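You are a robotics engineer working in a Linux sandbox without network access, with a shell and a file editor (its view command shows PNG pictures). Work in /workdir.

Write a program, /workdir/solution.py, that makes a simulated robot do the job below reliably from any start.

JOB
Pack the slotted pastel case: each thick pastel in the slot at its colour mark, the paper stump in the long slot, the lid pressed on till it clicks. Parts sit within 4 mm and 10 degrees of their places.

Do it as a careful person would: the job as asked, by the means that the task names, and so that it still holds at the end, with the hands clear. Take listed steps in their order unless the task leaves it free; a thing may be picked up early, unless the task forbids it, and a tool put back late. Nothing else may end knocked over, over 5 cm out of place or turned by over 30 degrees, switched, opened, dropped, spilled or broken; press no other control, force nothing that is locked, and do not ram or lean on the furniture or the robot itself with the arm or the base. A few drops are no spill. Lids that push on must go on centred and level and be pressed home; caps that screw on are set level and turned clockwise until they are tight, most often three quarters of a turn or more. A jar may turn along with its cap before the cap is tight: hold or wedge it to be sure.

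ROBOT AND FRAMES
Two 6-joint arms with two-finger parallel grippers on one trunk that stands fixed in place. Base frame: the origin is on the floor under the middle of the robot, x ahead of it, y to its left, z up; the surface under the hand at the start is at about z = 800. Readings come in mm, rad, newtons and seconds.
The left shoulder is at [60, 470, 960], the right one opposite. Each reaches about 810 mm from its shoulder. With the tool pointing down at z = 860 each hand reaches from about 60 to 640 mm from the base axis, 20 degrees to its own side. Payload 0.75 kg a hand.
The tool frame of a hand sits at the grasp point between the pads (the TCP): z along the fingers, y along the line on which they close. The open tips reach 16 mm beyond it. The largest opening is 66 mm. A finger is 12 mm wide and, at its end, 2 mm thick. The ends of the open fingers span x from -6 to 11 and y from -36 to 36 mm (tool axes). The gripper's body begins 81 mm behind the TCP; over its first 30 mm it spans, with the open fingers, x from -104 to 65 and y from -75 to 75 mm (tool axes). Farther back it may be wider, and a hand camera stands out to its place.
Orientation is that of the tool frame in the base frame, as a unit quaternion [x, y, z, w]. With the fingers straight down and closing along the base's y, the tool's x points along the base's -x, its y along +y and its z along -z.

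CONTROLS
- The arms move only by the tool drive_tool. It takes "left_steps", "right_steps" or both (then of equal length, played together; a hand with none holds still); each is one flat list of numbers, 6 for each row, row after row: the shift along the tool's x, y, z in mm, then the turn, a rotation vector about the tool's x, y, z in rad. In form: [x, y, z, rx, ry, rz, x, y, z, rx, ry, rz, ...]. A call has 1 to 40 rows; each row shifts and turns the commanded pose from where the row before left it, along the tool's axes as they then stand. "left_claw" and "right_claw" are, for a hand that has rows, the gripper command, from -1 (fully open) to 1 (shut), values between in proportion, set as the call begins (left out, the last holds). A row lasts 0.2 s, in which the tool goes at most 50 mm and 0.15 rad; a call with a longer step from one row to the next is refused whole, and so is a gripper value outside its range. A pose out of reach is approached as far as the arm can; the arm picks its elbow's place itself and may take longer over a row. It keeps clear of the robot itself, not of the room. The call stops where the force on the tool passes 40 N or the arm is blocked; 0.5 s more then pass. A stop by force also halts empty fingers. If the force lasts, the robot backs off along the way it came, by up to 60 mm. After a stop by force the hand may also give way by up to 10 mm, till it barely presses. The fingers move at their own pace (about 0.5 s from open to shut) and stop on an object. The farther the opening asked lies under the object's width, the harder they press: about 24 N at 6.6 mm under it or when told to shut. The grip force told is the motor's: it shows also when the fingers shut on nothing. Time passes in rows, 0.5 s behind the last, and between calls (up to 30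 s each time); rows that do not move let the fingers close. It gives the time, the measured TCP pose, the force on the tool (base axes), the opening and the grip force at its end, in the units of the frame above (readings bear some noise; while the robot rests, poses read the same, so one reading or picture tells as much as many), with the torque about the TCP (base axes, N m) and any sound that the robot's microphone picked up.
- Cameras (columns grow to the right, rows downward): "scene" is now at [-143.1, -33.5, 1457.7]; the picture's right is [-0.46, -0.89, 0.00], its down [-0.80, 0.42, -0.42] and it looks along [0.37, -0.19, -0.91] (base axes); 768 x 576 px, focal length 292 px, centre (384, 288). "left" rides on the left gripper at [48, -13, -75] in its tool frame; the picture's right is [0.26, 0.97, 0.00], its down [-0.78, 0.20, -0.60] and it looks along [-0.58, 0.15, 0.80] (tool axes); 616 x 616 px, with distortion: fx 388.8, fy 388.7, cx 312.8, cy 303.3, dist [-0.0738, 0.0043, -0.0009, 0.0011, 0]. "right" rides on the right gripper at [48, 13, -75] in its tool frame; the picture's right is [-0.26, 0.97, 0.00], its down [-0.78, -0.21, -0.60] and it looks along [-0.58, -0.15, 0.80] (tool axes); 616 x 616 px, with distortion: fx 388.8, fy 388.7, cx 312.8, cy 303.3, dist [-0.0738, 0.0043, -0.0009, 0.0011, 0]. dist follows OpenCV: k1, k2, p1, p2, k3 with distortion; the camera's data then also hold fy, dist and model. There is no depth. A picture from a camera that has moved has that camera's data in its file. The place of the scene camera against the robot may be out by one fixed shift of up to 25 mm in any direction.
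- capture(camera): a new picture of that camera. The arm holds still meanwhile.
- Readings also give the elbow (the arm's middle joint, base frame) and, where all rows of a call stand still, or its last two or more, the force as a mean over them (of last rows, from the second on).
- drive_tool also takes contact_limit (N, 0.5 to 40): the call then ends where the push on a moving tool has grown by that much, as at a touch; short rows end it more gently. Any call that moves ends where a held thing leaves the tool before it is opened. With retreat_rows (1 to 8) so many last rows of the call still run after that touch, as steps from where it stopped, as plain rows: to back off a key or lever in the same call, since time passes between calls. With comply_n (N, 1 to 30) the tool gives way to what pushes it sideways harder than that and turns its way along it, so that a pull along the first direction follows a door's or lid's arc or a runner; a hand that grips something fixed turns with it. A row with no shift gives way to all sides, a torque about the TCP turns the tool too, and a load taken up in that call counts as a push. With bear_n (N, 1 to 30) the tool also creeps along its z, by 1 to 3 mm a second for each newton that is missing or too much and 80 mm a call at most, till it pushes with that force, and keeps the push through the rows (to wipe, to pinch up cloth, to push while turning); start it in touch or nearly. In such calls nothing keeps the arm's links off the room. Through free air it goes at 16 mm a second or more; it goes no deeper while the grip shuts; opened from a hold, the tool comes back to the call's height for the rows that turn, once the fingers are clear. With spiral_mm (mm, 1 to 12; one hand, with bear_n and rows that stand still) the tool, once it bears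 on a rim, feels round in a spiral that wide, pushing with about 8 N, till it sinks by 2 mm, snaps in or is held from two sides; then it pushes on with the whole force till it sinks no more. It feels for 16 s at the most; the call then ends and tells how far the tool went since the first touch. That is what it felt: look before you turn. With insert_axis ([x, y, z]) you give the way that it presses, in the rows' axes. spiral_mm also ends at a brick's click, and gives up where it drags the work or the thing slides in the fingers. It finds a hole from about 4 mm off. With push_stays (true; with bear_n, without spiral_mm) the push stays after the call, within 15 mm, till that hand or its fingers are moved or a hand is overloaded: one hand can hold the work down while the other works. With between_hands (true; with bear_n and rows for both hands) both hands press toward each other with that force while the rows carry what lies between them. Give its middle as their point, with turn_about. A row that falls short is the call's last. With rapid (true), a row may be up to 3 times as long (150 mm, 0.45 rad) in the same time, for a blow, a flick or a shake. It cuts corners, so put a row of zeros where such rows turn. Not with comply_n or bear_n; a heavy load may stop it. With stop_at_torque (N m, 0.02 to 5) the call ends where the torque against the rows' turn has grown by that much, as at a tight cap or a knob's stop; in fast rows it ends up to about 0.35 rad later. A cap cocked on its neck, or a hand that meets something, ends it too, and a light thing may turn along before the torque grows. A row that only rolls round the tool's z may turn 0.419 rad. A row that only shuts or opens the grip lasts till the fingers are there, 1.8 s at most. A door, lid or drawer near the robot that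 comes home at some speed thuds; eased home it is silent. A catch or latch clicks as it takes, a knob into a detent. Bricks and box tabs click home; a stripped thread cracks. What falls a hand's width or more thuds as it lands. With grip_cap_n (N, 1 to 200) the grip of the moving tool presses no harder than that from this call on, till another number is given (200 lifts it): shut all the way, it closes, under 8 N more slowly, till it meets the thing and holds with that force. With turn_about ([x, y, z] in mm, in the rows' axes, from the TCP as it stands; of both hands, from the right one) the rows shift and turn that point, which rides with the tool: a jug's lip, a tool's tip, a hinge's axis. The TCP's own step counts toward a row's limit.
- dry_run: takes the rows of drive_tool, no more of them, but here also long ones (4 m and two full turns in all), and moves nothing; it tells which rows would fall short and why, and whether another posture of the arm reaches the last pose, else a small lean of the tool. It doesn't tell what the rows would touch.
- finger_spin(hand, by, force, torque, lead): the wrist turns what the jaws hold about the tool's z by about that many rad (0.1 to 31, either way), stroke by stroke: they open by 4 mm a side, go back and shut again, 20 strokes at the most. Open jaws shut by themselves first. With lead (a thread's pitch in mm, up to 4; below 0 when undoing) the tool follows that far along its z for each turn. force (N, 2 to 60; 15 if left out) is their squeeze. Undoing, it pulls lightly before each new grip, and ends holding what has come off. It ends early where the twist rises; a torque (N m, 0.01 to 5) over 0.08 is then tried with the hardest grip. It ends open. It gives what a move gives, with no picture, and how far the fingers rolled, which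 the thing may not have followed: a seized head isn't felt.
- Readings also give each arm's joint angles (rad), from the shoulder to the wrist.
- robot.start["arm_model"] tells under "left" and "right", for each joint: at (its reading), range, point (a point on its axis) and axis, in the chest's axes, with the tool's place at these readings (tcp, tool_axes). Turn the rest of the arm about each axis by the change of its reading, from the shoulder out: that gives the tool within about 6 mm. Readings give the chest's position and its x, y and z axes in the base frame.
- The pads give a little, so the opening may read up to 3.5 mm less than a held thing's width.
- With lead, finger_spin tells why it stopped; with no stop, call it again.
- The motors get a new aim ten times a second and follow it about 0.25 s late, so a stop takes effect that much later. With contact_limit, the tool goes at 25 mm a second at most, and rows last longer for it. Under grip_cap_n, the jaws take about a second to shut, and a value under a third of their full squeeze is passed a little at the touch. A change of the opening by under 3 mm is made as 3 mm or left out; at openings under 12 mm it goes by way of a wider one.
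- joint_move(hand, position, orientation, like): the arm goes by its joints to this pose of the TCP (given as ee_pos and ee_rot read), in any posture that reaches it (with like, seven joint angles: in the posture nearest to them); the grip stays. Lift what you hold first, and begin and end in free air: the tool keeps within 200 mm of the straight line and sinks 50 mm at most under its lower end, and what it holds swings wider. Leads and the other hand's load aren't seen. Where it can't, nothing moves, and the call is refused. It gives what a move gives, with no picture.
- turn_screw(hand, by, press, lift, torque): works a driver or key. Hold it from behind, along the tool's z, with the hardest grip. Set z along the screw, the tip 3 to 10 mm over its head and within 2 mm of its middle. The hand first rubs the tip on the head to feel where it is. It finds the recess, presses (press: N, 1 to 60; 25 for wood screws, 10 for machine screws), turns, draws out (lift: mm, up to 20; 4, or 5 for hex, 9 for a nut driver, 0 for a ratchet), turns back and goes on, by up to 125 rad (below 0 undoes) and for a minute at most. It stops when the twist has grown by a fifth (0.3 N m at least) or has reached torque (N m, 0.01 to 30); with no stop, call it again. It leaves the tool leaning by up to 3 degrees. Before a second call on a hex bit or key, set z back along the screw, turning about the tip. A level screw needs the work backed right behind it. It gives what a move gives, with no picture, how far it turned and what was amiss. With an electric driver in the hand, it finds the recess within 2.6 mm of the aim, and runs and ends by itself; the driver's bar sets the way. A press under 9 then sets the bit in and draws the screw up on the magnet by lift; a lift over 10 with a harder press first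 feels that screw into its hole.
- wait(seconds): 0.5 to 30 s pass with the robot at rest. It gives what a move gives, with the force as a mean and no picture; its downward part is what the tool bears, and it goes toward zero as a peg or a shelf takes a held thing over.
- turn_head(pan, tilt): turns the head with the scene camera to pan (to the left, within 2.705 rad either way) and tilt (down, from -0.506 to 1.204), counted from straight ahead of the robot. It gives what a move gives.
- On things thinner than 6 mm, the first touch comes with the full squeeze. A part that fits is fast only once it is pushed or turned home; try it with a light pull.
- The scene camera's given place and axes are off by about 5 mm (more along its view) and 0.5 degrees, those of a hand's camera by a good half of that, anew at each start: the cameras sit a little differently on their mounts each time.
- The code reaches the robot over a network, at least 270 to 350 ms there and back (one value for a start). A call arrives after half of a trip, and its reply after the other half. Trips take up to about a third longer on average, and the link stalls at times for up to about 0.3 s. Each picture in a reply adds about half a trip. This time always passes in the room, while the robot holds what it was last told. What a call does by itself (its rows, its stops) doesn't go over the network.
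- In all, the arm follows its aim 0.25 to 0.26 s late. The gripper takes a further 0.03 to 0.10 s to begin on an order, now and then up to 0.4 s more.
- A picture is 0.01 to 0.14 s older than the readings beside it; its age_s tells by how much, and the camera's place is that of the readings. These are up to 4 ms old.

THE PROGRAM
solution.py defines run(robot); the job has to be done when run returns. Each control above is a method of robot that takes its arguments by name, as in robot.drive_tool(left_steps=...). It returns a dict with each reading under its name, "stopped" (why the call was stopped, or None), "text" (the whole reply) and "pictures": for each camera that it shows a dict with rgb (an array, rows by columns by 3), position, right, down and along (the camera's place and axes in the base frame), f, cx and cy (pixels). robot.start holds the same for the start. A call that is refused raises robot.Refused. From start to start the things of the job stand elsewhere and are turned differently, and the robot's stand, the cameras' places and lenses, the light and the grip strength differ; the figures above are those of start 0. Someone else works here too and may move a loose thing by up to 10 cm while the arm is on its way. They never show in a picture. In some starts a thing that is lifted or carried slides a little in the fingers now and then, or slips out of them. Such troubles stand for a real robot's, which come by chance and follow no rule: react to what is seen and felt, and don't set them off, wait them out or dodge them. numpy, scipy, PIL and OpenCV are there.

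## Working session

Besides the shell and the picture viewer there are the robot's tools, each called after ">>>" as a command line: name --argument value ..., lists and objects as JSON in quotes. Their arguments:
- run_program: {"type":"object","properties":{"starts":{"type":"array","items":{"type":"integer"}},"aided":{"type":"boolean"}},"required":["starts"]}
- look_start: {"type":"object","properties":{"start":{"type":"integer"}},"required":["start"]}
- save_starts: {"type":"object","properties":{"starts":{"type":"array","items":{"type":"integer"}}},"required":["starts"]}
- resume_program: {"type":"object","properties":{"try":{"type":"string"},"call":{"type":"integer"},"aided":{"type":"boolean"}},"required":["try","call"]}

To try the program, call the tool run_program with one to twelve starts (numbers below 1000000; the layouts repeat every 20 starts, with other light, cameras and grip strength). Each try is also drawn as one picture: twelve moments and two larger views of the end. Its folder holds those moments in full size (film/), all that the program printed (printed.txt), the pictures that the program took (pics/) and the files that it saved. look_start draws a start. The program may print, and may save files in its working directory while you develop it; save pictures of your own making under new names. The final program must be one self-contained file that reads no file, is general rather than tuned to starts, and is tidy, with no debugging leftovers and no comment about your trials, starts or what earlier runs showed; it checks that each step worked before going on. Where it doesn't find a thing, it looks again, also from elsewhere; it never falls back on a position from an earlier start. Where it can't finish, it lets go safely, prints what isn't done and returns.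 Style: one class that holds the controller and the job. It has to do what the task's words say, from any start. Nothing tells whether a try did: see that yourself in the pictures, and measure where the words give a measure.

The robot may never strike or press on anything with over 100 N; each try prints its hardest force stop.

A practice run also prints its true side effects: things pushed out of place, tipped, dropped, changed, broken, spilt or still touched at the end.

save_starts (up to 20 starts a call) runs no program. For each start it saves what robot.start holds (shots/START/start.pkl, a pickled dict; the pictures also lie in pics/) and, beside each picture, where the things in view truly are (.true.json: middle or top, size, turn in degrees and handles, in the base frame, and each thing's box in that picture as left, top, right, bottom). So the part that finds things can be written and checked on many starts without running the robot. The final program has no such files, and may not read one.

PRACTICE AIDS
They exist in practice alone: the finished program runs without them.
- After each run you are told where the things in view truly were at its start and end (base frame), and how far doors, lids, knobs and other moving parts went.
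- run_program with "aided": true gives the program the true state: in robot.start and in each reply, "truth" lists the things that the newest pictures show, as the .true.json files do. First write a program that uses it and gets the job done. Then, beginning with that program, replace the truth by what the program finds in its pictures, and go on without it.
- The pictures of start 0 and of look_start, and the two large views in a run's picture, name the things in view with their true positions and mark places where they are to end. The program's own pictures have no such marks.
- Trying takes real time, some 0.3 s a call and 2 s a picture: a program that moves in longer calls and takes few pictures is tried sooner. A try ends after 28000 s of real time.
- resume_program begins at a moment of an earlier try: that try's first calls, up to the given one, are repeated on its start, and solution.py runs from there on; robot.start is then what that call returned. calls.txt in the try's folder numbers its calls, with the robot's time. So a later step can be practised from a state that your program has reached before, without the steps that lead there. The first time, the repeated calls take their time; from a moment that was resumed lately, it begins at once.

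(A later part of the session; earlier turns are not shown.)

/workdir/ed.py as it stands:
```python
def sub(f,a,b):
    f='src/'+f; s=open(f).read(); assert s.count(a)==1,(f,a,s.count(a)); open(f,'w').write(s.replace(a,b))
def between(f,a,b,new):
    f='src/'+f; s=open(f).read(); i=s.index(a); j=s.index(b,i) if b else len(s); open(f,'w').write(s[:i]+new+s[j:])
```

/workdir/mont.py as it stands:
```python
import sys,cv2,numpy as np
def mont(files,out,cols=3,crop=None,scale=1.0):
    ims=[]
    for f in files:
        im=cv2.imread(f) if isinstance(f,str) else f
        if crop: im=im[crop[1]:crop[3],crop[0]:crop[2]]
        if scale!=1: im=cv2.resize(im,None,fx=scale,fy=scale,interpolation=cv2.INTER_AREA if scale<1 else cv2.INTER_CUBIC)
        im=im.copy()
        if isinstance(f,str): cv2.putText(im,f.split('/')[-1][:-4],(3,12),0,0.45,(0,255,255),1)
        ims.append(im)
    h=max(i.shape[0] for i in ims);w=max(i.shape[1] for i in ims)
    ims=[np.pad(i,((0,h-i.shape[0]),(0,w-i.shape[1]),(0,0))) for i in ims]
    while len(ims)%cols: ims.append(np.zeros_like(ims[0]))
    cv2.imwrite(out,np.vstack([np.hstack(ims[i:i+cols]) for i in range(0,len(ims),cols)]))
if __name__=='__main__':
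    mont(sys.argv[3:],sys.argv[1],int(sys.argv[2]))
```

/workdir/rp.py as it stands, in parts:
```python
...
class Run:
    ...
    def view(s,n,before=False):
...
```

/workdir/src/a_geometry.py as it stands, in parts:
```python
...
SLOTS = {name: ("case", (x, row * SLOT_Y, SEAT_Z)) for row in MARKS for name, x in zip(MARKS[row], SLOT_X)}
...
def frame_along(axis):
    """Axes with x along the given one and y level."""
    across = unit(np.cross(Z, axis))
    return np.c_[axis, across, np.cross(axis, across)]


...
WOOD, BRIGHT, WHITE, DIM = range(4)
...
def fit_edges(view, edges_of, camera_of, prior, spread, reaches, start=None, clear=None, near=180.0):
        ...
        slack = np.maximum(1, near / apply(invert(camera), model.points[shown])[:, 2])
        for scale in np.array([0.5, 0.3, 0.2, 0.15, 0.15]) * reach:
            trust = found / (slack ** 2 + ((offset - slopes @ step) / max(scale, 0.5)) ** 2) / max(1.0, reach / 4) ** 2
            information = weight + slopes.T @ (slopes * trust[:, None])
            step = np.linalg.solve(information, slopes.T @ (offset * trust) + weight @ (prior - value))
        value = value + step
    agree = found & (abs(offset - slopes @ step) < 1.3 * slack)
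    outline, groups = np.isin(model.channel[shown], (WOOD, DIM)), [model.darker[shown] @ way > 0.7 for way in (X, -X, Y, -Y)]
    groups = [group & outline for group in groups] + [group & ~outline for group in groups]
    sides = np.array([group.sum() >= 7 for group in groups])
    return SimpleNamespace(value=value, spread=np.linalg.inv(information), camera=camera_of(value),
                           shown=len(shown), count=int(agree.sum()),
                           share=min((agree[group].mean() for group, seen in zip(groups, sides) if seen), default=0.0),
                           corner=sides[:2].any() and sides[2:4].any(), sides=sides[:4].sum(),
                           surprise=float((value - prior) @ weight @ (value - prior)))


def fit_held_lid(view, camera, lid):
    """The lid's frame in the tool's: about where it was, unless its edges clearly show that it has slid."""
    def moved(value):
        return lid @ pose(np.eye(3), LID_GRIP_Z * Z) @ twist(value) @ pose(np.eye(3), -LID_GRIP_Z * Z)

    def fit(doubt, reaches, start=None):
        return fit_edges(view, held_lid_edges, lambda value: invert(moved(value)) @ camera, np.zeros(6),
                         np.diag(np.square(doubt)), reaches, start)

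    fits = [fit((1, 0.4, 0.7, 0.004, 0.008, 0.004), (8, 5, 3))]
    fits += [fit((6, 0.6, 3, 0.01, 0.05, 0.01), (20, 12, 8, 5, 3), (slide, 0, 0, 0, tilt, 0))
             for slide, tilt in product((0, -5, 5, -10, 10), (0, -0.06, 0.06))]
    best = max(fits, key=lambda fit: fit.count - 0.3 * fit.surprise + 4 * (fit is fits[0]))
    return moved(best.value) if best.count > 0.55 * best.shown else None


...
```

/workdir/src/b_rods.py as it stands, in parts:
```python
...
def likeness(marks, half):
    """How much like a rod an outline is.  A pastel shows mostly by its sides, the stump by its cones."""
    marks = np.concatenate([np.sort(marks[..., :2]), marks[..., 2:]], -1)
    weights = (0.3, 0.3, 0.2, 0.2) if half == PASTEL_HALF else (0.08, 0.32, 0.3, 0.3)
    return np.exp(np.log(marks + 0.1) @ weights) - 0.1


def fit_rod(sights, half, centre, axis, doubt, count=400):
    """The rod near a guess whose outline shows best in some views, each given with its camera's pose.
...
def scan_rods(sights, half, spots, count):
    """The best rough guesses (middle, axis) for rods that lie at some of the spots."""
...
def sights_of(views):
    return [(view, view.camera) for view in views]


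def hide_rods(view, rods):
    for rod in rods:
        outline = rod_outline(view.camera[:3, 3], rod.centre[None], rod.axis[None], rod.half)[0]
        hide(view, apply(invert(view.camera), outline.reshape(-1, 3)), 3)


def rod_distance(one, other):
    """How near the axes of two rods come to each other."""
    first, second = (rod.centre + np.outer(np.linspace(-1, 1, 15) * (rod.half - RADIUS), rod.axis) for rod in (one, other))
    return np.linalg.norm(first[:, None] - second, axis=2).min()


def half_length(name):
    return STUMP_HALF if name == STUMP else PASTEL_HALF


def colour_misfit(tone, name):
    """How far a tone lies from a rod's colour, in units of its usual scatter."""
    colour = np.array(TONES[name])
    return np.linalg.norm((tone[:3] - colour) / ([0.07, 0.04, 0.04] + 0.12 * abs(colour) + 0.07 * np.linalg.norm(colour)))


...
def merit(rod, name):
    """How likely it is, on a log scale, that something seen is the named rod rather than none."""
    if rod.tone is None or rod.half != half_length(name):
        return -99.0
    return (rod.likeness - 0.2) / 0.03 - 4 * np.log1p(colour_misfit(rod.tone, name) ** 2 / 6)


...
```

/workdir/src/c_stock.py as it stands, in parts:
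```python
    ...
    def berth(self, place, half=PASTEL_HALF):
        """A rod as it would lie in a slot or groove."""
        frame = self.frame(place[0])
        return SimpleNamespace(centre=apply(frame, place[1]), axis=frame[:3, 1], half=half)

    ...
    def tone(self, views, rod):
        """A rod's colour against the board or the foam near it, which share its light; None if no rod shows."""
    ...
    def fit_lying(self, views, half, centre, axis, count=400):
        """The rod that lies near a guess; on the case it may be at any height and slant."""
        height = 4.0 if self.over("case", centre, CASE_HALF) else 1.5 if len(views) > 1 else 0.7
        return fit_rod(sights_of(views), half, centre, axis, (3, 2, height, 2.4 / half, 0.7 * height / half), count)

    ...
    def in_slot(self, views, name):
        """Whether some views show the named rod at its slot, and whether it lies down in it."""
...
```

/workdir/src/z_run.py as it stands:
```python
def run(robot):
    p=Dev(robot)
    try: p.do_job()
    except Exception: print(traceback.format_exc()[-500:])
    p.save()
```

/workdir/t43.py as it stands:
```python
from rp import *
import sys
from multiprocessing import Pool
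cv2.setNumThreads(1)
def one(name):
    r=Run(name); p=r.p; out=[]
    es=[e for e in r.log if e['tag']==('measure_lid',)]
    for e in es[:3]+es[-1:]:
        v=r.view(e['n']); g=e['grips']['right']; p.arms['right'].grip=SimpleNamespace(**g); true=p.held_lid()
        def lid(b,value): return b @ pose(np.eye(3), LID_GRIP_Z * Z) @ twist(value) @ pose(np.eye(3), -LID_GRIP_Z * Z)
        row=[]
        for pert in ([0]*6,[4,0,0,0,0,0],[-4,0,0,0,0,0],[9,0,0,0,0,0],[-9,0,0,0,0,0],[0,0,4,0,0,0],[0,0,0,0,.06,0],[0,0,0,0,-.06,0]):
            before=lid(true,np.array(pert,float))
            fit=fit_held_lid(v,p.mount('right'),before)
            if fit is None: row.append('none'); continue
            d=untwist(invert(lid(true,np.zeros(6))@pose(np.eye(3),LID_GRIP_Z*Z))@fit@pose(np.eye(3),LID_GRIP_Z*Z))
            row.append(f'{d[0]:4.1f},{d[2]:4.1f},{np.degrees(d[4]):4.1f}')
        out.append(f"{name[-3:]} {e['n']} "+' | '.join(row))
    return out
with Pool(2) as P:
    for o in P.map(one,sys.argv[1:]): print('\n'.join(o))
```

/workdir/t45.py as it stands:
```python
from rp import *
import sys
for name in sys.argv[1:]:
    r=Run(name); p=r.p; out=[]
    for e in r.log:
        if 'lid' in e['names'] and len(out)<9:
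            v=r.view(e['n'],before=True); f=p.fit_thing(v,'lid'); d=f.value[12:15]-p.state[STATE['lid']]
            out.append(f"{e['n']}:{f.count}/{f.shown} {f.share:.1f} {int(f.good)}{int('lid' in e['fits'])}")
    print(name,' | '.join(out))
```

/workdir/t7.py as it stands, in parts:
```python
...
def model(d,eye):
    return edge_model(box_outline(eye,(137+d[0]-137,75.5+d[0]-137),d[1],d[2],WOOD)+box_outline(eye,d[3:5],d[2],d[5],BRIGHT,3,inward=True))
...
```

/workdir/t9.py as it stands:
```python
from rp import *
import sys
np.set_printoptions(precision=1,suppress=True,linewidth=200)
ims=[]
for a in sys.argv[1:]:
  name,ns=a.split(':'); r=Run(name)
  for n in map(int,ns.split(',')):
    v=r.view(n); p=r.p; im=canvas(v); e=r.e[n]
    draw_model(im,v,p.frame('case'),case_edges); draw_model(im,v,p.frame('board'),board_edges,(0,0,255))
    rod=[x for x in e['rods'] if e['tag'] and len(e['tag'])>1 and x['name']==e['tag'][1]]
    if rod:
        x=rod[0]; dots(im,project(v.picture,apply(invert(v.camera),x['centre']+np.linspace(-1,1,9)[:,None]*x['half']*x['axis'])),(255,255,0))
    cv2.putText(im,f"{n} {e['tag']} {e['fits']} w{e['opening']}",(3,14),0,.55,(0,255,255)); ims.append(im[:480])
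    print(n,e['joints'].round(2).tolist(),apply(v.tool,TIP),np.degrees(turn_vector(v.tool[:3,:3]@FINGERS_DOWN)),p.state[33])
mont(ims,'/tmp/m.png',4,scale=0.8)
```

View /tmp/m.png

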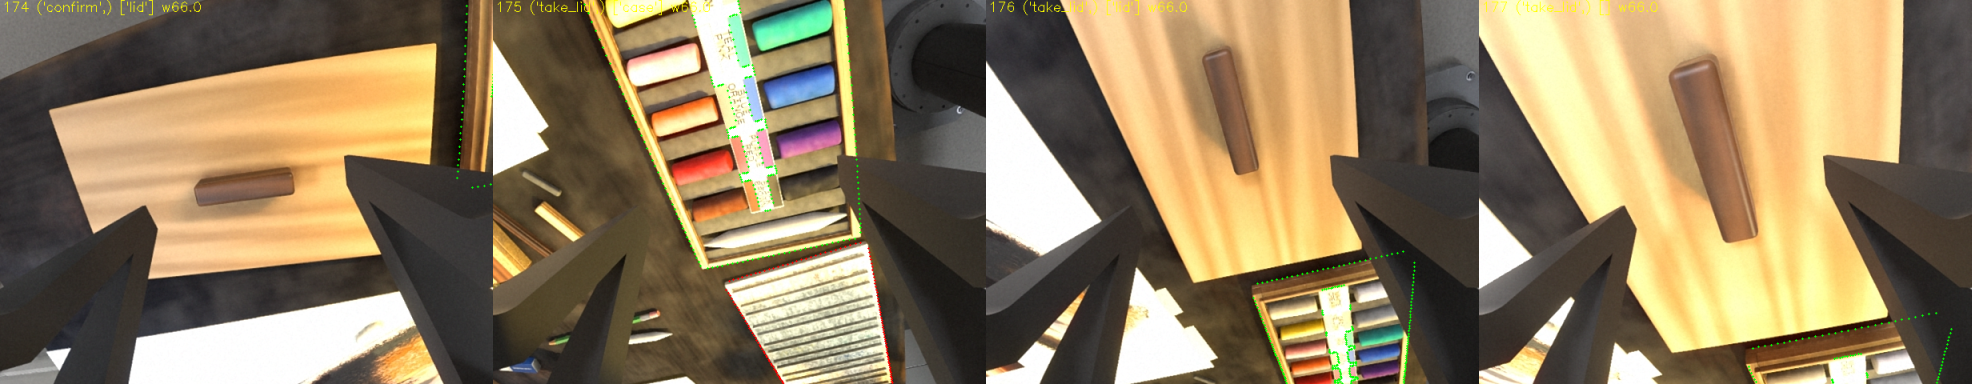

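```bash
cd /workdir; python3 - <<'E'
from ed import *
sub('a_geometry.py',"4 * (fit is fits[0]))","11 * (fit is fits[0]))")
sub('a_geometry.py',"[group & ~outline for group in groups]","[group & (model.channel[shown] == WHITE) for group in groups]")
E
./build.sh src/z_run.py; OMP_NUM_THREADS=1 timeout 500 python3 t43.py 011_start111 011_start114 011_start117 011_start102 011_start112 011_start104 | uniq | cut -c1-90;  OMP_NUM_THREADS=1 timeout 500 python3 t45.py 011_start114; grep -n "" runs/011_start105/events.txt | sed -n 8,16p | cut -c1-120; timeout 100 python3 t9.py 011_start105:72,73,74 011_start104:94,95,111,112 011_start112:87 | cut -c1-100
```

```text
111 153  0.4,-0.7,-0.1 |  3.2,-0.9, 0.4 |  0.4,-0.7,-0.1 |  0.4,-0.7,-0.1 |  0.4,-0.7,-0.1
111 154 -0.1, 0.2, 0.0 |  2.9,-0.1, 0.6 | -3.9, 0.3,-0.7 | -0.1, 0.2, 0.0 | -0.1, 0.2, 0.0
111 156  0.2, 0.2, 0.1 |  3.2,-0.0, 0.6 | -0.0, 0.8, 0.4 | -0.0, 0.8, 0.4 | -0.0, 0.8, 0.4
111 213 -0.1, 0.2, 0.1 |  2.8,-0.1, 0.6 | -0.1, 0.2, 0.1 | -0.1, 0.2, 0.1 | -0.1, 0.2, 0.1
114 153 -0.1, 0.3,-0.0 |  2.7, 0.1, 0.4 | -2.3, 0.4,-0.4 | -0.1, 0.3,-0.0 | -0.1, 0.3,-0.0
114 154 -0.2, 0.1,-0.1 |  2.6, 0.2,-0.3 |  2.5, 0.2,-0.4 |  2.5, 0.2,-0.4 |  2.5, 0.2,-0.4
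114 165 -0.1, 0.8,-0.0 |  2.8, 0.6, 0.4 | -0.1, 0.8,-0.0 | -0.1, 0.8,-0.0 | -0.1, 0.8,-0.0
114 194 -0.4, 0.4,-0.1 |  2.5, 0.1, 0.2 | -0.5, 0.7,-0.1 | -0.5, 0.7,-0.1 | -0.5, 0.7,-0.1
117 155 -0.1, 0.2,-0.1 | -0.1, 0.2,-0.1 | -0.1, 0.2,-0.1 | -0.1, 0.2,-0.1 | -0.1, 0.2,-0.1
117 156 -0.2, 0.3, 0.1 | -0.2, 0.4, 0.1 | -0.2, 0.4, 0.1 | -0.2, 0.4, 0.1 | -0.2, 0.4, 0.1
117 170 -0.2,-0.1,-0.0 | -0.2,-0.1,-0.0 | -0.2,-0.1,-0.0 | -0.2,-0.2,-0.0 | -0.2,-0.1,-0.0
117 210  0.2,-0.3,-0.2 |  0.2,-0.3,-0.2 |  0.2,-0.3,-0.2 |  0.2,-0.3,-0.2 |  0.2,-0.3,-0.2
102 258 -0.0, 0.1,-0.3 | -0.1, 0.1,-0.3 | -0.1, 0.1,-0.3 | -0.1, 0.1,-0.3 | -0.1, 0.1,-0.3
102 259 -0.2, 0.3, 0.1 | -0.2, 0.3, 0.1 | -0.2, 0.3, 0.1 | -0.2, 0.3, 0.1 | -0.2, 0.3, 0.1
102 261  0.4, 0.1, 0.1 |  0.3, 0.2, 0.1 |  0.3, 0.2, 0.2 |  0.3, 0.2, 0.1 |  0.3, 0.2, 0.1
112 263  0.3,-0.7,-0.4 |  0.3,-0.7,-0.5 |  0.3,-0.7,-0.5 |  0.3,-0.7,-0.5 |  0.3,-0.7,-0.5
104 196  0.3,-0.3,-0.1 |  0.3,-0.3,-0.1 |  0.3,-0.2,-0.1 |  0.3,-0.3,-0.1 |  0.3,-0.2,-0.1
104 197  0.0, 0.3, 0.1 |  2.5,-1.2, 0.1 |  2.5,-1.7,-0.1 |  2.5,-1.7,-0.1 |  2.5,-1.7,-0.1
104 199 -0.0, 0.5, 0.2 |  2.3,-0.8, 0.2 |  2.4,-1.4, 0.0 |  2.4,-1.4, 0.0 |  2.4,-1.4, 0.0
011_start114 148:173/173 1.0 11 | 150:135/138 1.0 11 | 151:102/118 1.0 11 | 152:94/115 1.0 10 | 160:174/174 1.0 11 | 162:135/138 1.0 11 | 163:118/119 1.0 11 | 164:94/115 1.0 10 | 174:175/175 1.0 11
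8:[48 t259] transfer teal case
9:[57 t327] transfer blue case
10:[63 t361] transfer purple case
11:[64 t368] aim purple 4
12:[72 t434] transfer black case
13:[73 t439] moved board [-1.9  4.3 -0.2] 26 26
14:[74 t457] fingers right 0 0.0
15:[74 t457] recover 30.2 0.0
16:[86 t504] close views left [304.  -25.3 806.6]
72 [0.59, 0.33, 1.76, 0.02, 1.03, 0.73] [ 401.1 -233.7  856.4] [ 0.  -0.7 -5. ] 798.0084233612321
73 [0.99, 0.95, 0.7, -0.05, 1.44, 1.07] [385.   17.7 843.2] [-0.4 -5.2 -1. ] 798.1252463312856
74 [0.99, 0.98, 0.68, -0.04, 1.42, 1.08] [385.1  24.5 831.7] [ 0.4 -4.9 -1.6] 798.1278368132151
94 [0.79, 0.84, 0.96, 0.26, 1.01, 0.59] [468.7   1.5 844.3] [-22.   -4.8  -4.5] 798.0295969200477
95 [0.79, 0.87, 0.93, 0.28, 1.01, 0.59] [470.3  -3.8 835.4] [-22.5  -4.3  -4.1] 798.0227832446453
111 [0.92, 0.85, 0.93, -0.15, 1.04, 0.89] [461.6  -1.2 842.3] [ -8.4 -16.7  -4. ] 797.8740340233102
112 [0.91, 0.89, 0.91, -0.15, 1.03, 0.88] [466.7  -0.4 824.2] [ -7.9 -16.4  -4. ] 797.8694875806899
87 [0.99, 0.23, 2.12, -0.52, 0.63, 2.95] [324.  167.2 826. ] [-18.6 -16.4  84. ] 797.3688578813784
```

View /tmp/m.png

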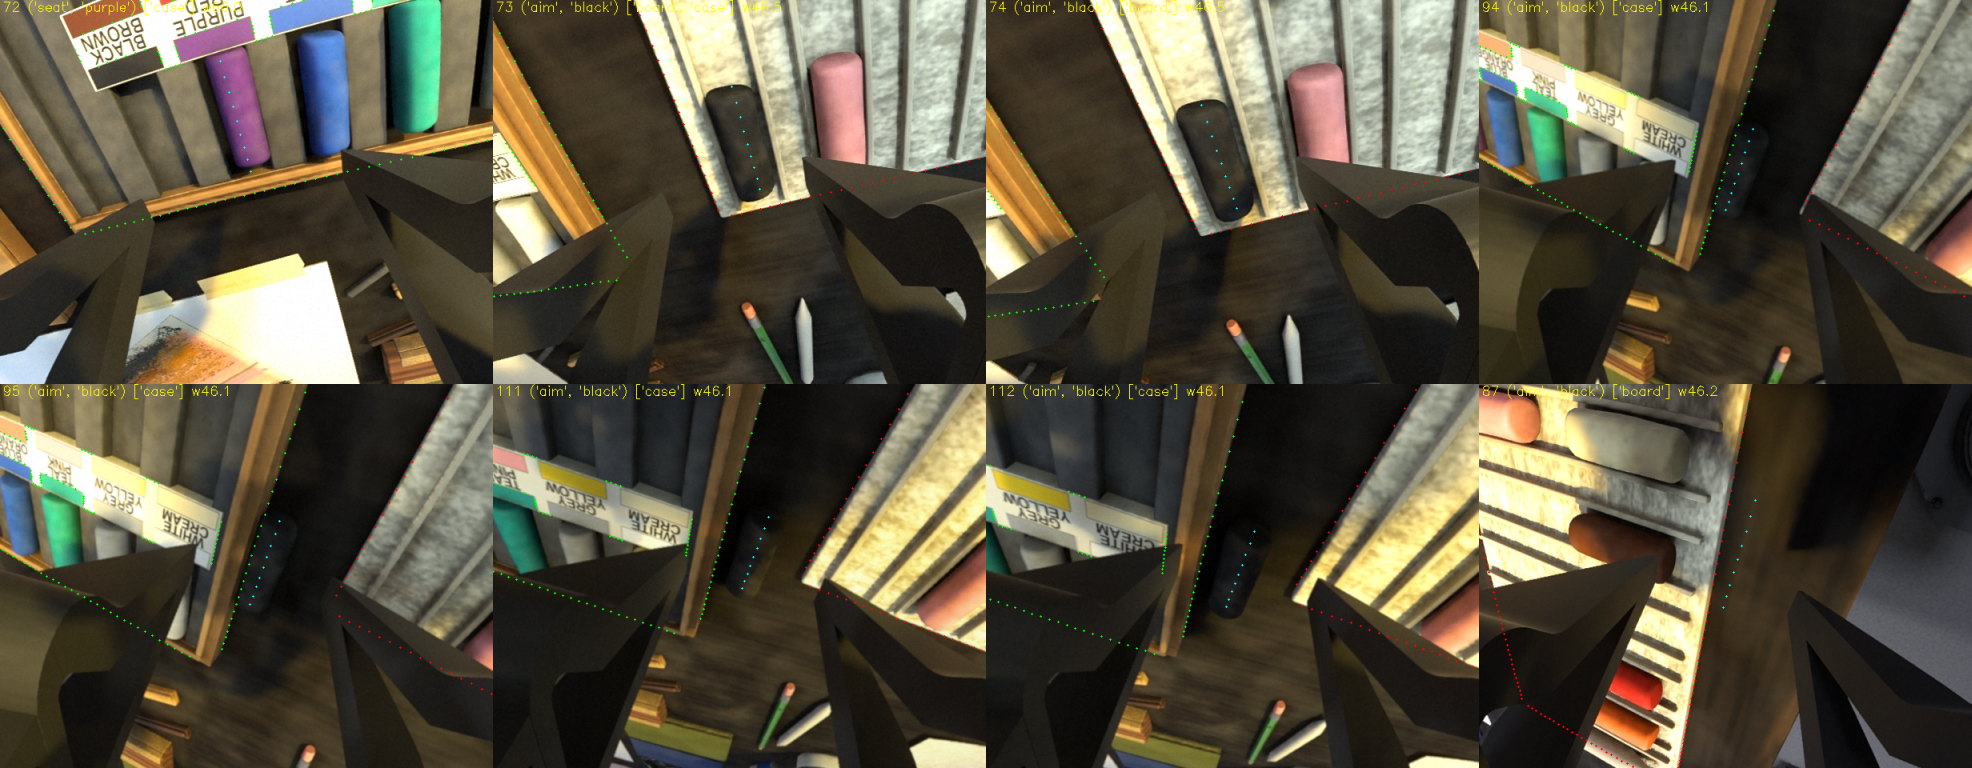

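```bash
cd /workdir; grep -h "examine\|stock\|aim\|fingers" runs/011_start102/events.txt | sed -n 14,60p | cut -c1-125; echo; grep -h "examine\|stock\|aim\|fingers" runs/011_start112/events.txt | sed -n 12,70p | cut -c1-125;  timeout 100 python3 t9.py 011_start102:26,53,54 011_start105:97 011_start112:29,26 011_start106:41,42 | cut -c1-100 >/dev/null
```

```text
[71 t315] examine black [182.5 213.3 806.4] 0.29 -> 0.21 [11. 56. 11. 17.] [-76.  -6.  -8. -69.]
[74 t325] examine black [182.2 197.6 806.5] 0.27 -> 0.2 [ 9. 58. 10. 16.] [-73.   1.   0. -65.]
[77 t336] examine black [181.8 172.8 805.9] 0.27 -> 0.17 [ 7. 53. 10. 11.] [-66.  12.   5. -58.]
[80 t346] examine black [181.8 183.2 806.3] 0.26 -> 0.21 [10. 59. 12. 16.] [-66.   8.   4. -60.]
[83 t356] examine black [251.1 278.1 805. ] 0.27 -> 0.26 [32. 57.  9. 12.] [-126.   12.   -7. -103.]
[93 t412] examine black [301.3 -76.3 808.8] 0.53 -> 0.5 [39. 54. 57. 56.] None
[96 t422] examine black [379.8 -56.7 809.2] 0.51 -> 0.46 [47. 41. 54. 45.] None
[99 t432] examine black [376.8 -72.2 818.9] 0.49 -> 0.47 [36. 52. 58. 49.] None
[102 t442] examine black [299.8 -60.7 809.6] 0.5 -> 0.46 [46. 37. 56. 53.] None
[102 t442] stock 13 [('yellow', 0.51, 2.5), ('black', 0.43, 2.9)] 0
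[103 t446] aim black None
[104 t448] aim black 10
[105 t451] aim black 22
[106 t453] aim black None
[106 t461] fingers right 0 0.0
[121 t538] examine black [349.5  10.1 807.3] 0.32 -> 0.32 [38. 35. 15. 40.] [-108.   20.   20.  -63.]
[124 t549] examine black [187.8 186.  807.8] 0.33 -> 0.16 [ 8. 44.  6. 13.] [-65.  11.   5. -57.]
[127 t559] examine black [385.1 275.2 806.3] 0.43 -> 0.31 [34. 28. 21. 47.] [ 4.  3. -0. 27.]
[130 t570] examine black [252.9 251.1 806.8] 0.26 -> 0.24 [21. 59. 12. 11.] [-134.   -5.  -23. -120.]
[133 t580] examine black [251.  262.5 808.6] 0.27 -> 0.26 [24. 61. 11. 13.] [-134.   -1.  -21. -118.]
[133 t580] stock 13 [('yellow', 0.54, 3.4), ('black', 0.32, 2.5)] 0
[174 t897] fingers left 0 26.0
[231 t1348] fingers left 0 26.2
[239 t1420] aim stump 3

[102 t628] examine black [584.6  99.4 805.3] 0.34 -> 0.27 [27. 48. 10. 24.] None
[105 t638] examine black [576.3 102.4 806.5] 0.3 -> 0.27 [42. 31. 26. 10.] None
[108 t648] examine black [501.2  76.7 802.9] 0.33 -> 0.32 [34. 34. 23. 35.] [-134.   -7.  -28. -110.]
[108 t648] stock 13 [('yellow', 0.56, 2.8), ('black', 0.32, 1.9)] 5
[109 t652] aim black None
[110 t654] aim black None
[111 t656] aim black None
[112 t658] aim black None
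[127 t735] examine black [500.7  76.8 804.1] 0.33 -> 0.32 [34. 33. 23. 36.] [-135.   -7.  -27. -110.]
[130 t744] examine black [588.7 102.5 802.9] 0.33 -> 0.29 [32. 47. 10. 28.] None
[133 t754] examine black [586.2 119.9 805. ] 0.35 -> 0.3 [35. 30. 22. 34.] None
[133 t754] stock 13 [('black', 0.32, 1.8)] 5
[134 t758] aim black None
[135 t761] aim black None
[136 t763] aim black None
[137 t765] aim black None
[152 t843] examine black [590.3 101.4 806.3] 0.36 -> 0.29 [33. 47. 13. 25.] None
[155 t853] examine black [501.1  76.9 803.6] 0.34 -> 0.31 [34. 31. 24. 34.] [-134.   -7.  -27. -109.]
[158 t863] examine black [499.7 321.3 803.8] 0.29 -> 0.3 [54. 20. 45. 12.] [-152.    7.  -26. -117.]
[158 t863] stock 13 [('stump', 0.51, 3.2), ('black', 0.31, 1.8)] 5
[159 t867] aim black None
[160 t869] aim black None
[161 t871] aim black None
[162 t874] aim black None
[177 t953] examine black [501.5  77.1 802.3] 0.35 -> 0.32 [35. 32. 24. 37.] [-136.   -8.  -28. -110.]
[180 t962] examine black [579.3 102.3 806.6] 0.28 -> 0.28 [47. 28. 25. 12.] None
[183 t972] examine black [499.  322.4 804.5] 0.29 -> 0.28 [55. 18. 45. 10.] [-153.    7.  -26. -116.]
[183 t972] stock 13 [('yellow', 0.55, 2.8), ('black', 0.32, 1.9)] 5
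[185 t979] aim black None
[194 t1052] aim cream None
[194 t1066] fingers left 0 26.2
[212 t1231] fingers left 0 26.2
[230 t1381] fingers left 0 26.2
```

View /tmp/m.png

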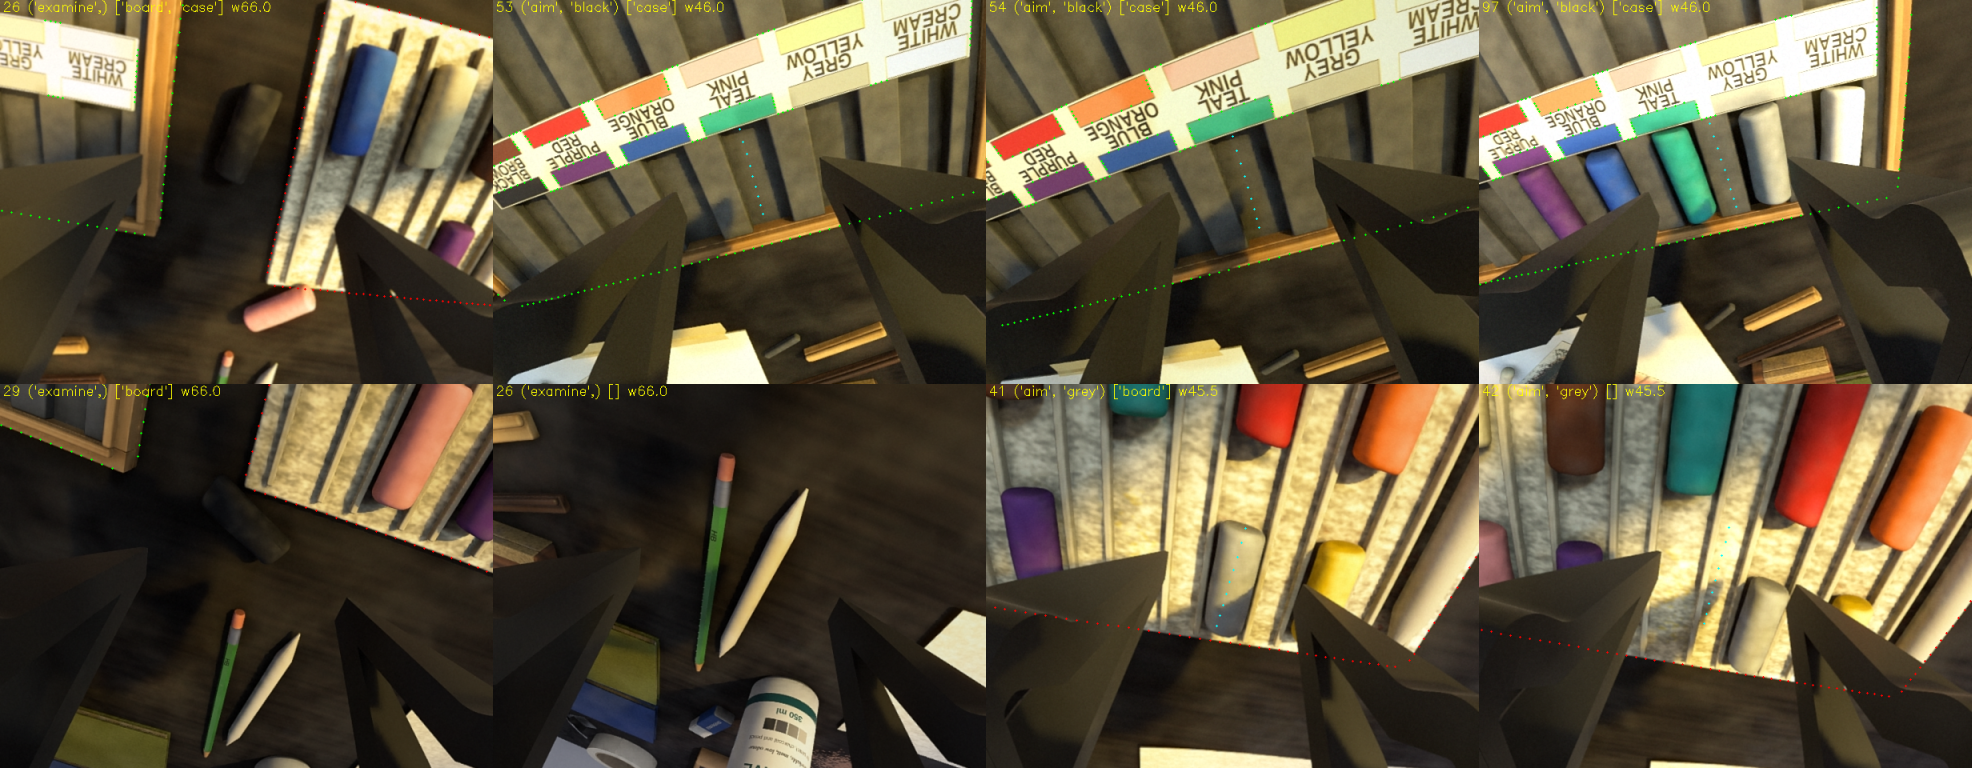

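```bash
cd /workdir; cat > t46.py <<'E'
from rp import *
import sys
from multiprocessing import Pool
cv2.setNumThreads(1)
# in_slot statistics over seat / check_slot / inspect views
def one(name):
    r=Run(name); p=r.p; out=[]
    def test(kind,grp,nm):
        vs=[r.view(n) for n in grp]
        for v in vs: hide_rods(v,[SimpleNamespace(**x) for x in r.e[v.n]['rods']])
        b=p.berth(SLOTS[nm],half_length(nm))
        rod=fit_rod(sights_of(vs),b.half,b.centre,b.axis,(2.5,1.5,2,1/b.half,2/b.half)); rod.name=nm; rod.tone=p.tone(vs,rod)
        f=frame_along(b.axis); err=np.r_[(rod.centre-b.centre)@f,rod.half*(rod.axis@f)[1:]]
        out.append((name,kind,grp[0],nm,err,rod.likeness,merit(rod,nm),-1 if rod.tone is None else colour_misfit(rod.tone,nm),p.in_slot(vs,nm)[1]))
    L=r.log; i=0; last=None
    while i<len(L):
        e=L[i]; t=e['tag'] and e['tag'][0]
        if t=='seat': last=e['tag'][1]; test('seat',[e['n']],last)
        if t=='check_slot':
            if L[i-1]['tag'][0]=='seat': test('close',[e['n'],e['n']+1,e['n']+2],last)
            i+=2
        if t=='inspect':
            if not any(o[1]=='inspect' and len([x for x in e['rods'] if x['packed']])==13 and o[2]>140 for o in out):
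                for x in e['rods']:
                    if x['packed']: test('inspect',list(range(e['n'],e['n']+4)),x['name'])
            i+=3
        i+=1
    return out
if __name__=='__main__':
  with Pool(2) as P: R=sum(P.map(one,sys.argv[1:]),[])
  for kind in('seat','close','inspect'):
    A=[o for o in R if o[1]==kind]; E=np.array([o[4] for o in A])
    print(kind,len(A),'mean',E.mean(0),'sd',E.std(0),'max',abs(E).max(0),'likeness',np.percentile([o[5] for o in A],[0,5,50]).round(2).tolist())
    for o in A:
        if not o[8]: print('   ',o[0][-3:],o[2],o[3],o[4],round(o[5],2),round(o[6],1),round(o[7],1))
E
OMP_NUM_THREADS=1 timeout 550 python3 t46.py $(ls runs | grep ^011)
```

```text
seat 96 mean [-0.6  0.  -0.4  0.1 -0.3] sd [1.5 1.4 1.3 0.6 1.7] max [4.1 3.2 4.9 1.5 5.2] likeness [0.29, 0.35, 0.43]
    104 36 white [ 0.8  1.   1.1  0.1 -3.9] 0.52 10.4 0.4
    106 103 black [-1.9  1.   3.7  0.4  2.1] 0.45 6.6 1.7
    114 76 black [-2.6 -0.8  2.6 -0.3  4.5] 0.43 6.5 1.3
    117 81 black [-2.4  0.9  4.9 -0.9  0.8] 0.38 4.7 1.5
close 4 mean [-2.3  0.6  1.8  0.5 -0. ] sd [0.4 0.5 1.7 1.1 1.8] max [2.9 1.  3.4 2.3 3. ] likeness [0.37, 0.38, 0.42]
    104 37 white [-2.   0.6  1.6  2.3 -3. ] 0.63 14.2 0.6
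    106 104 black [-2.   1.   3.2 -0.   1.7] 0.41 5.6 1.6
inspect 129 mean [-0.6  0.3  0.1  0.1 -0.5] sd [1.9 1.5 1.  0.8 1.6] max [3.9 3.  2.5 2.5 3.9] likeness [0.38, 0.44, 0.52]
    104 184 black [-2.   0.8  1.1 -1.  -3.9] 0.44 8.0 0.5
```

```bash
cd /workdir; cat > t47.py <<'E'
from rp import *
import sys
from multiprocessing import Pool
cv2.setNumThreads(1)
# aim: the near fit on the rod, and the best false fit elsewhere
def one(name):
    r=Run(name); p=r.p; out=[]; L=r.log
    for i,e in enumerate(L):
        if not e['tag'] or e['tag'][0]!='aim': continue
        j=i
        while j<len(L) and L[j]['tag']==e['tag']: j+=1
        if j==len(L) or L[j]['tag'][0]!='grip': continue      # only picks that worked
        rod=SimpleNamespace(**[x for x in L[j-1]['rods'] if x['name']==e['tag'][1]][0])
        v=r.view(e['n']); rods=[SimpleNamespace(**x) for x in e['rods']]; hide_rods(v,rods)
        def fit(c,a):
            f=p.fit_lying([v],rod.half,c,a); f.tone=p.tone([v],f)
            return f,(f.likeness,likeness(np.minimum(f.marks,.38),f.half),-1 if f.tone is None else colour_misfit(f.tone,rod.name),np.linalg.norm(f.centre-rod.centre))
        f,t=fit(rod.centre,rod.axis)
        spots=rod.centre+np.array(list(product(np.arange(-24,25,3),np.arange(-24,25,3),[0])))
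        alt=[fit(*g) for g in scan_rods(sights_of([v]),rod.half,spots,4)]
        alt=[a[1] for a in alt if np.linalg.norm(a[0].centre-f.centre)>6 and all(rod_distance(a[0],o)>12 for o in rods if o.name!=rod.name)]
        out.append((name[-3:],e['n'],rod.name,rod.support,t,max(alt,default=(0,0,0,0))))
    return out
if __name__=='__main__':
  with Pool(2) as P: R=sum(P.map(one,sys.argv[1:]),[])
  pickle.dump(R,open('/tmp/aim.pkl','wb'))
  T=np.array([o[4] for o in R]); F=np.array([o[5] for o in R]); np.set_printoptions(precision=2)
  print(len(R),'true',np.percentile(T,[0,2,10,50,90,100],axis=0).T,'\nfalse',np.percentile(F,[10,50,90,98,100],axis=0).T)
  for o in R:
    if o[4][0]<.29 or o[4][2]<0 or o[4][2]>4 or o[4][0]<o[5][0]+.02: print(*o[:4],np.array(o[4]),np.array(o[5]))
E
OMP_NUM_THREADS=1 timeout 570 python3 t47.py $(ls runs | grep ^011)
```

```text
194 true [[0.26 0.28 0.31 0.41 0.48 0.55]
 [0.26 0.28 0.3  0.37 0.38 0.38]
 [0.18 0.33 0.56 1.29 3.1  7.16]
 [0.04 0.07 0.12 0.44 1.25 2.93]] 
false [[ 0.27  0.33  0.38  0.41  0.45]
 [ 0.26  0.31  0.34  0.36  0.37]
 [ 1.69  4.57  6.96 11.24 13.93]
 [16.16 22.42 30.2  32.68 36.24]]
102 173 purple board [0.35 0.35 1.22 0.21] [ 0.38  0.33  5.27 19.01]
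102 174 purple board [0.35 0.35 1.05 1.39] [ 0.36  0.33  5.55 18.98]
102 194 yellow board [0.28 0.28 1.69 0.18] [ 0.36  0.31  3.93 15.75]
102 195 yellow board [0.28 0.28 2.62 0.57] [ 0.38  0.34  3.43 15.6 ]
102 221 red board [0.39 0.37 0.74 0.29] [ 0.38  0.34  4.72 17.26]
102 222 red board [0.39 0.38 0.76 0.39] [ 0.39  0.35  4.4  16.63]
102 240 stump board [0.4  0.35 4.88 0.6 ] [ 0.3   0.27 11.04 31.16]
104 85 purple board [0.37 0.36 1.8  1.03] [ 0.36  0.34  4.99 17.52]
104 86 purple board [0.37 0.37 1.4  0.86] [ 0.37  0.33  5.22 17.83]
104 111 black None [0.27 0.27 3.56 0.67] [ 0.29  0.28  2.72 18.77]
104 112 black None [0.32 0.32 4.08 0.74] [ 0.3   0.29  2.24 18.84]
105 49 teal board [0.39 0.38 1.47 0.1 ] [ 0.38  0.35  4.74 27.5 ]
106 80 blue None [0.45 0.38 1.46 0.46] [ 0.45  0.37  9.56 30.58]
106 86 purple board [0.36 0.36 1.22 0.06] [ 0.37  0.32  5.23 18.9 ]
106 87 purple board [0.35 0.35 1.1  1.39] [ 0.33  0.31  5.3  18.6 ]
106 125 yellow board [0.3  0.3  2.71 0.23] [ 0.36  0.33  3.74 17.09]
106 126 yellow board [0.31 0.31 2.85 1.29] [ 0.37  0.34 -1.   24.83]
111 65 purple board [0.34 0.34 1.69 0.09] [ 0.39  0.34  5.14 19.11]
111 66 purple board [0.32 0.32 1.67 1.71] [ 0.38  0.34  5.47 19.08]
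111 75 black None [0.26 0.26 2.44 0.67] [ 0.23  0.22  0.21 32.02]
111 125 brown board [0.41 0.38 1.35 1.65] [ 0.4   0.35  3.6  21.7 ]
111 126 brown board [0.41 0.37 1.17 0.42] [ 0.4   0.35  3.53 21.83]
112 40 white board [0.31 0.31 5.21 1.11] [ 0.28  0.28 -1.   24.14]
112 41 white board [0.28 0.28 5.1  1.84] [ 0.29  0.28  5.26 20.45]
112 42 white board [0.3  0.3  3.91 1.09] [ 0.31  0.31  4.43 17.83]
112 68 blue board [0.34 0.34 0.8  0.19] [ 0.33  0.32  4.35 23.01]
112 77 purple board [0.34 0.34 1.82 0.19] [ 0.36  0.32  4.78 19.14]
112 78 purple board [0.33 0.33 1.47 2.22] [ 0.38  0.34  5.14 18.96]
112 185 black None [0.29 0.29 4.05 0.69] [ 0.26  0.26  4.07 17.52]
112 193 cream board [0.3  0.3  3.05 0.53] [ 0.33  0.32  4.83 21.01]
112 194 cream board [0.28 0.28 7.16 0.38] [ 0.29  0.29  4.53 29.53]
112 220 orange board [0.34 0.34 1.81 0.15] [ 0.35  0.33  5.19 27.6 ]
112 221 orange board [0.33 0.33 2.09 0.29] [ 0.34  0.32  5.19 30.99]
112 229 red board [0.32 0.32 1.95 0.23] [ 0.36  0.35  4.41 22.4 ]
112 230 red board [0.31 0.31 2.37 0.18] [ 0.35  0.34  4.18 23.02]
112 248 stump board [0.31 0.28 2.7  0.43] [ 0.3   0.28  9.73 31.95]
114 30 white board [0.35 0.35 3.39 0.82] [ 0.34  0.33  6.15 18.08]
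114 38 grey board [0.34 0.33 4.3  0.36] [ 0.32  0.31  3.18 20.04]
114 39 grey board [0.3  0.3  4.62 0.52] [ 0.3   0.29  3.11 32.36]
114 57 blue board [0.29 0.29 1.47 1.13] [ 0.36  0.35  5.89 23.82]
114 62 purple board [0.36 0.36 0.65 0.82] [ 0.38  0.34  5.17 16.14]
114 63 purple board [0.38 0.37 1.29 1.03] [ 0.37  0.33  4.8  16.23]
114 71 black board [0.33 0.32 0.63 0.69] [ 0.34  0.32  3.81 22.57]
114 72 black board [0.31 0.31 0.42 0.55] [ 0.36  0.31 -1.   23.2 ]
114 89 yellow board [0.29 0.29 2.26 0.17] [ 0.38  0.34  3.52 17.75]
114 90 yellow board [0.28 0.28 2.35 0.39] [ 0.38  0.34  3.53 17.92]
114 99 pink board [0.33 0.33 3.76 0.71] [ 0.34  0.33  5.72 17.88]
114 116 red board [0.43 0.38 0.8  0.27] [ 0.44  0.37  4.78 17.23]
114 117 red board [0.39 0.38 0.78 0.57] [ 0.41  0.36  4.63 17.32]
114 125 brown board [0.37 0.37 0.92 0.61] [ 0.36  0.33  3.09 22.83]
114 126 brown board [0.35 0.35 1.28 0.39] [ 0.35  0.33  4.23 30.42]
114 135 stump board [0.34 0.29 1.31 2.64] [0.33 0.29 2.23 5.42]
117 41 grey board [0.41 0.35 1.51 1.5 ] [0.4  0.34 2.08 9.78]
117 86 cream board [0.32 0.3  3.07 0.65] [ 0.34  0.33  4.13 26.14]
117 118 red board [0.36 0.36 0.85 0.08] [ 0.38  0.34  4.66 16.35]
117 119 red board [0.36 0.36 0.82 0.77] [ 0.36  0.33  4.6  16.06]
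117 137 stump board [0.44 0.38 6.01 2.79] [ 0.29  0.27 10.01 29.51]
```

```bash
cd /workdir; timeout 100 python3 t9.py 011_start114:32,33,35,84 | cut -c1-100; grep -h moved runs/01[01]*/events.txt
```

```text
32 [0.69, 0.53, 1.66, 1.35, 0.66, -0.05] [407.3   2.2 882.6] [-53.4   3.5  12. ] 798.167461696974
33 [0.59, 0.65, 1.44, 1.12, 1.0, 0.03] [434.7 -29.2 896.1] [54.3 13.7 -6.5] 798.2918027295893
35 [0.43, 0.4, 1.73, -0.04, 1.02, 0.47] [ 445.5 -299.5  839.3] [ 0.1  0.2 -4.3] 798.371690570878
84 [0.59, 0.65, 1.46, 1.12, 1.0, 0.02] [434.  -32.3 891.5] [54.1 13.8 -6.7] 798.3209446892445
[73 t439] moved board [-1.9  4.3 -0.2] 26 26
[184 t1225] moved case [ -10.7    3.5 -178.6] 162 210
[33 t147] moved case [-7.2 -1.7 -0.2] 22 32
[35 t167] moved case [ 4.7 -1.6  0.1] 34 34
[84 t547] moved case [-3.7  1.   0.1] 23 33
[86 t572] moved case [ 3.9 -1.7 -0.1] 35 35
```

View /tmp/m.png

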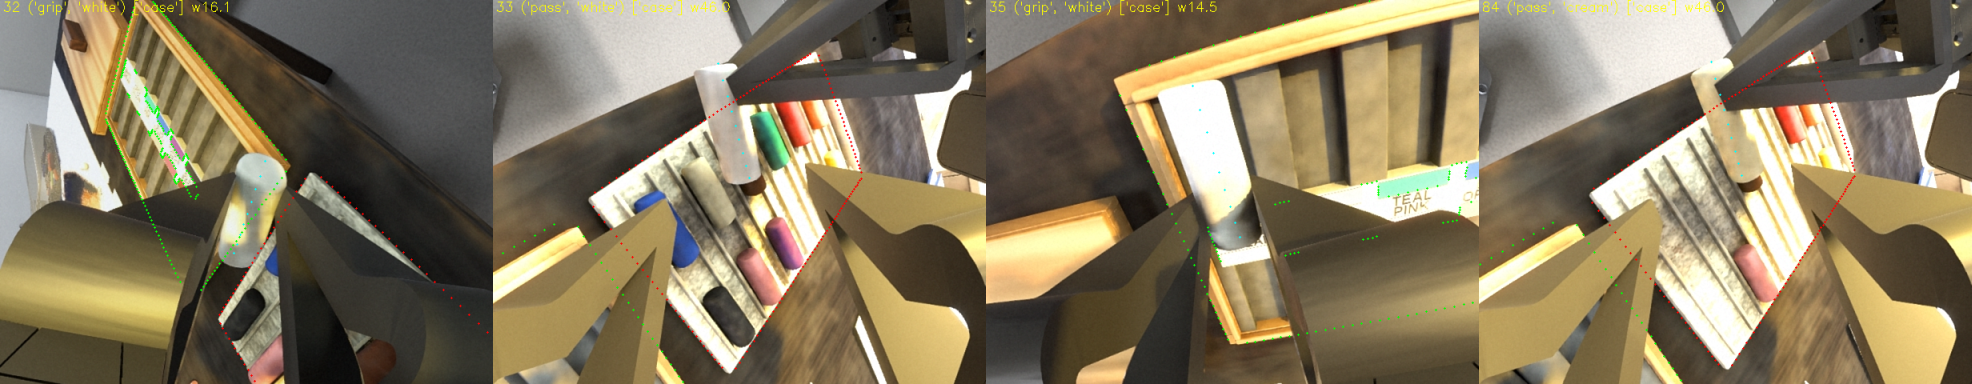

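```bash
cd /workdir; grep -l "178.6" runs/01[01]*/events.txt; f=$(grep -l "178.6" runs/01[01]*/events.txt); grep -B3 -A8 "178.6" $f | cut -c1-130; n=$(echo $f | cut -d/ -f2); timeout 100 python3 t9.py $n:183,184,185,186 | cut -c1-100
```

```text
runs/011_start106/events.txt
[170 t1138] aim stump 3
[171 t1141] aim stump 6
[172 t1155] fingers left 0 26.1
[184 t1225] moved case [ -10.7    3.5 -178.6] 162 210
[197 t1286] lid [-0.1 -0.2  0.8] [ 0.  -0.2 -0. ]
[198 t1291] lid [ 0.3 -0.  -0.1] [ 0.  0. -0.]
[200 t1299] lid [ 0.1  0.  -0. ] [ 0.  0. -0.]
[200 t1312] heard snap
[200 t1314] press [ 0.5  0.4 -0. ] [ 0.8  0.1 -1.8] [-7.0, -6.7, 18.9]
183 [0.63, 0.51, 1.15, 0.28, 1.72, 0.95] [ 382.3 -157.5  968.6] [  3.5  23.  -16.9] 798.727751560671
184 [0.74, 0.46, 1.14, 0.16, 1.75, 0.77] [ 356.9 -148.4  986.2] [-0.6 17.2 -0.1] 798.7277515606713
185 [0.63, 0.19, 2.09, -0.05, 0.81, 0.61] [ 344.3 -271.8  829.3] [ 0.4 -1.9  1.7] 798.7251521525221
186 [0.63, 0.12, 2.07, -0.06, 0.9, 0.62] [ 342.7 -273.4  858.5] [ 0.2 -2.1  1.6] 798.7321096009254
```

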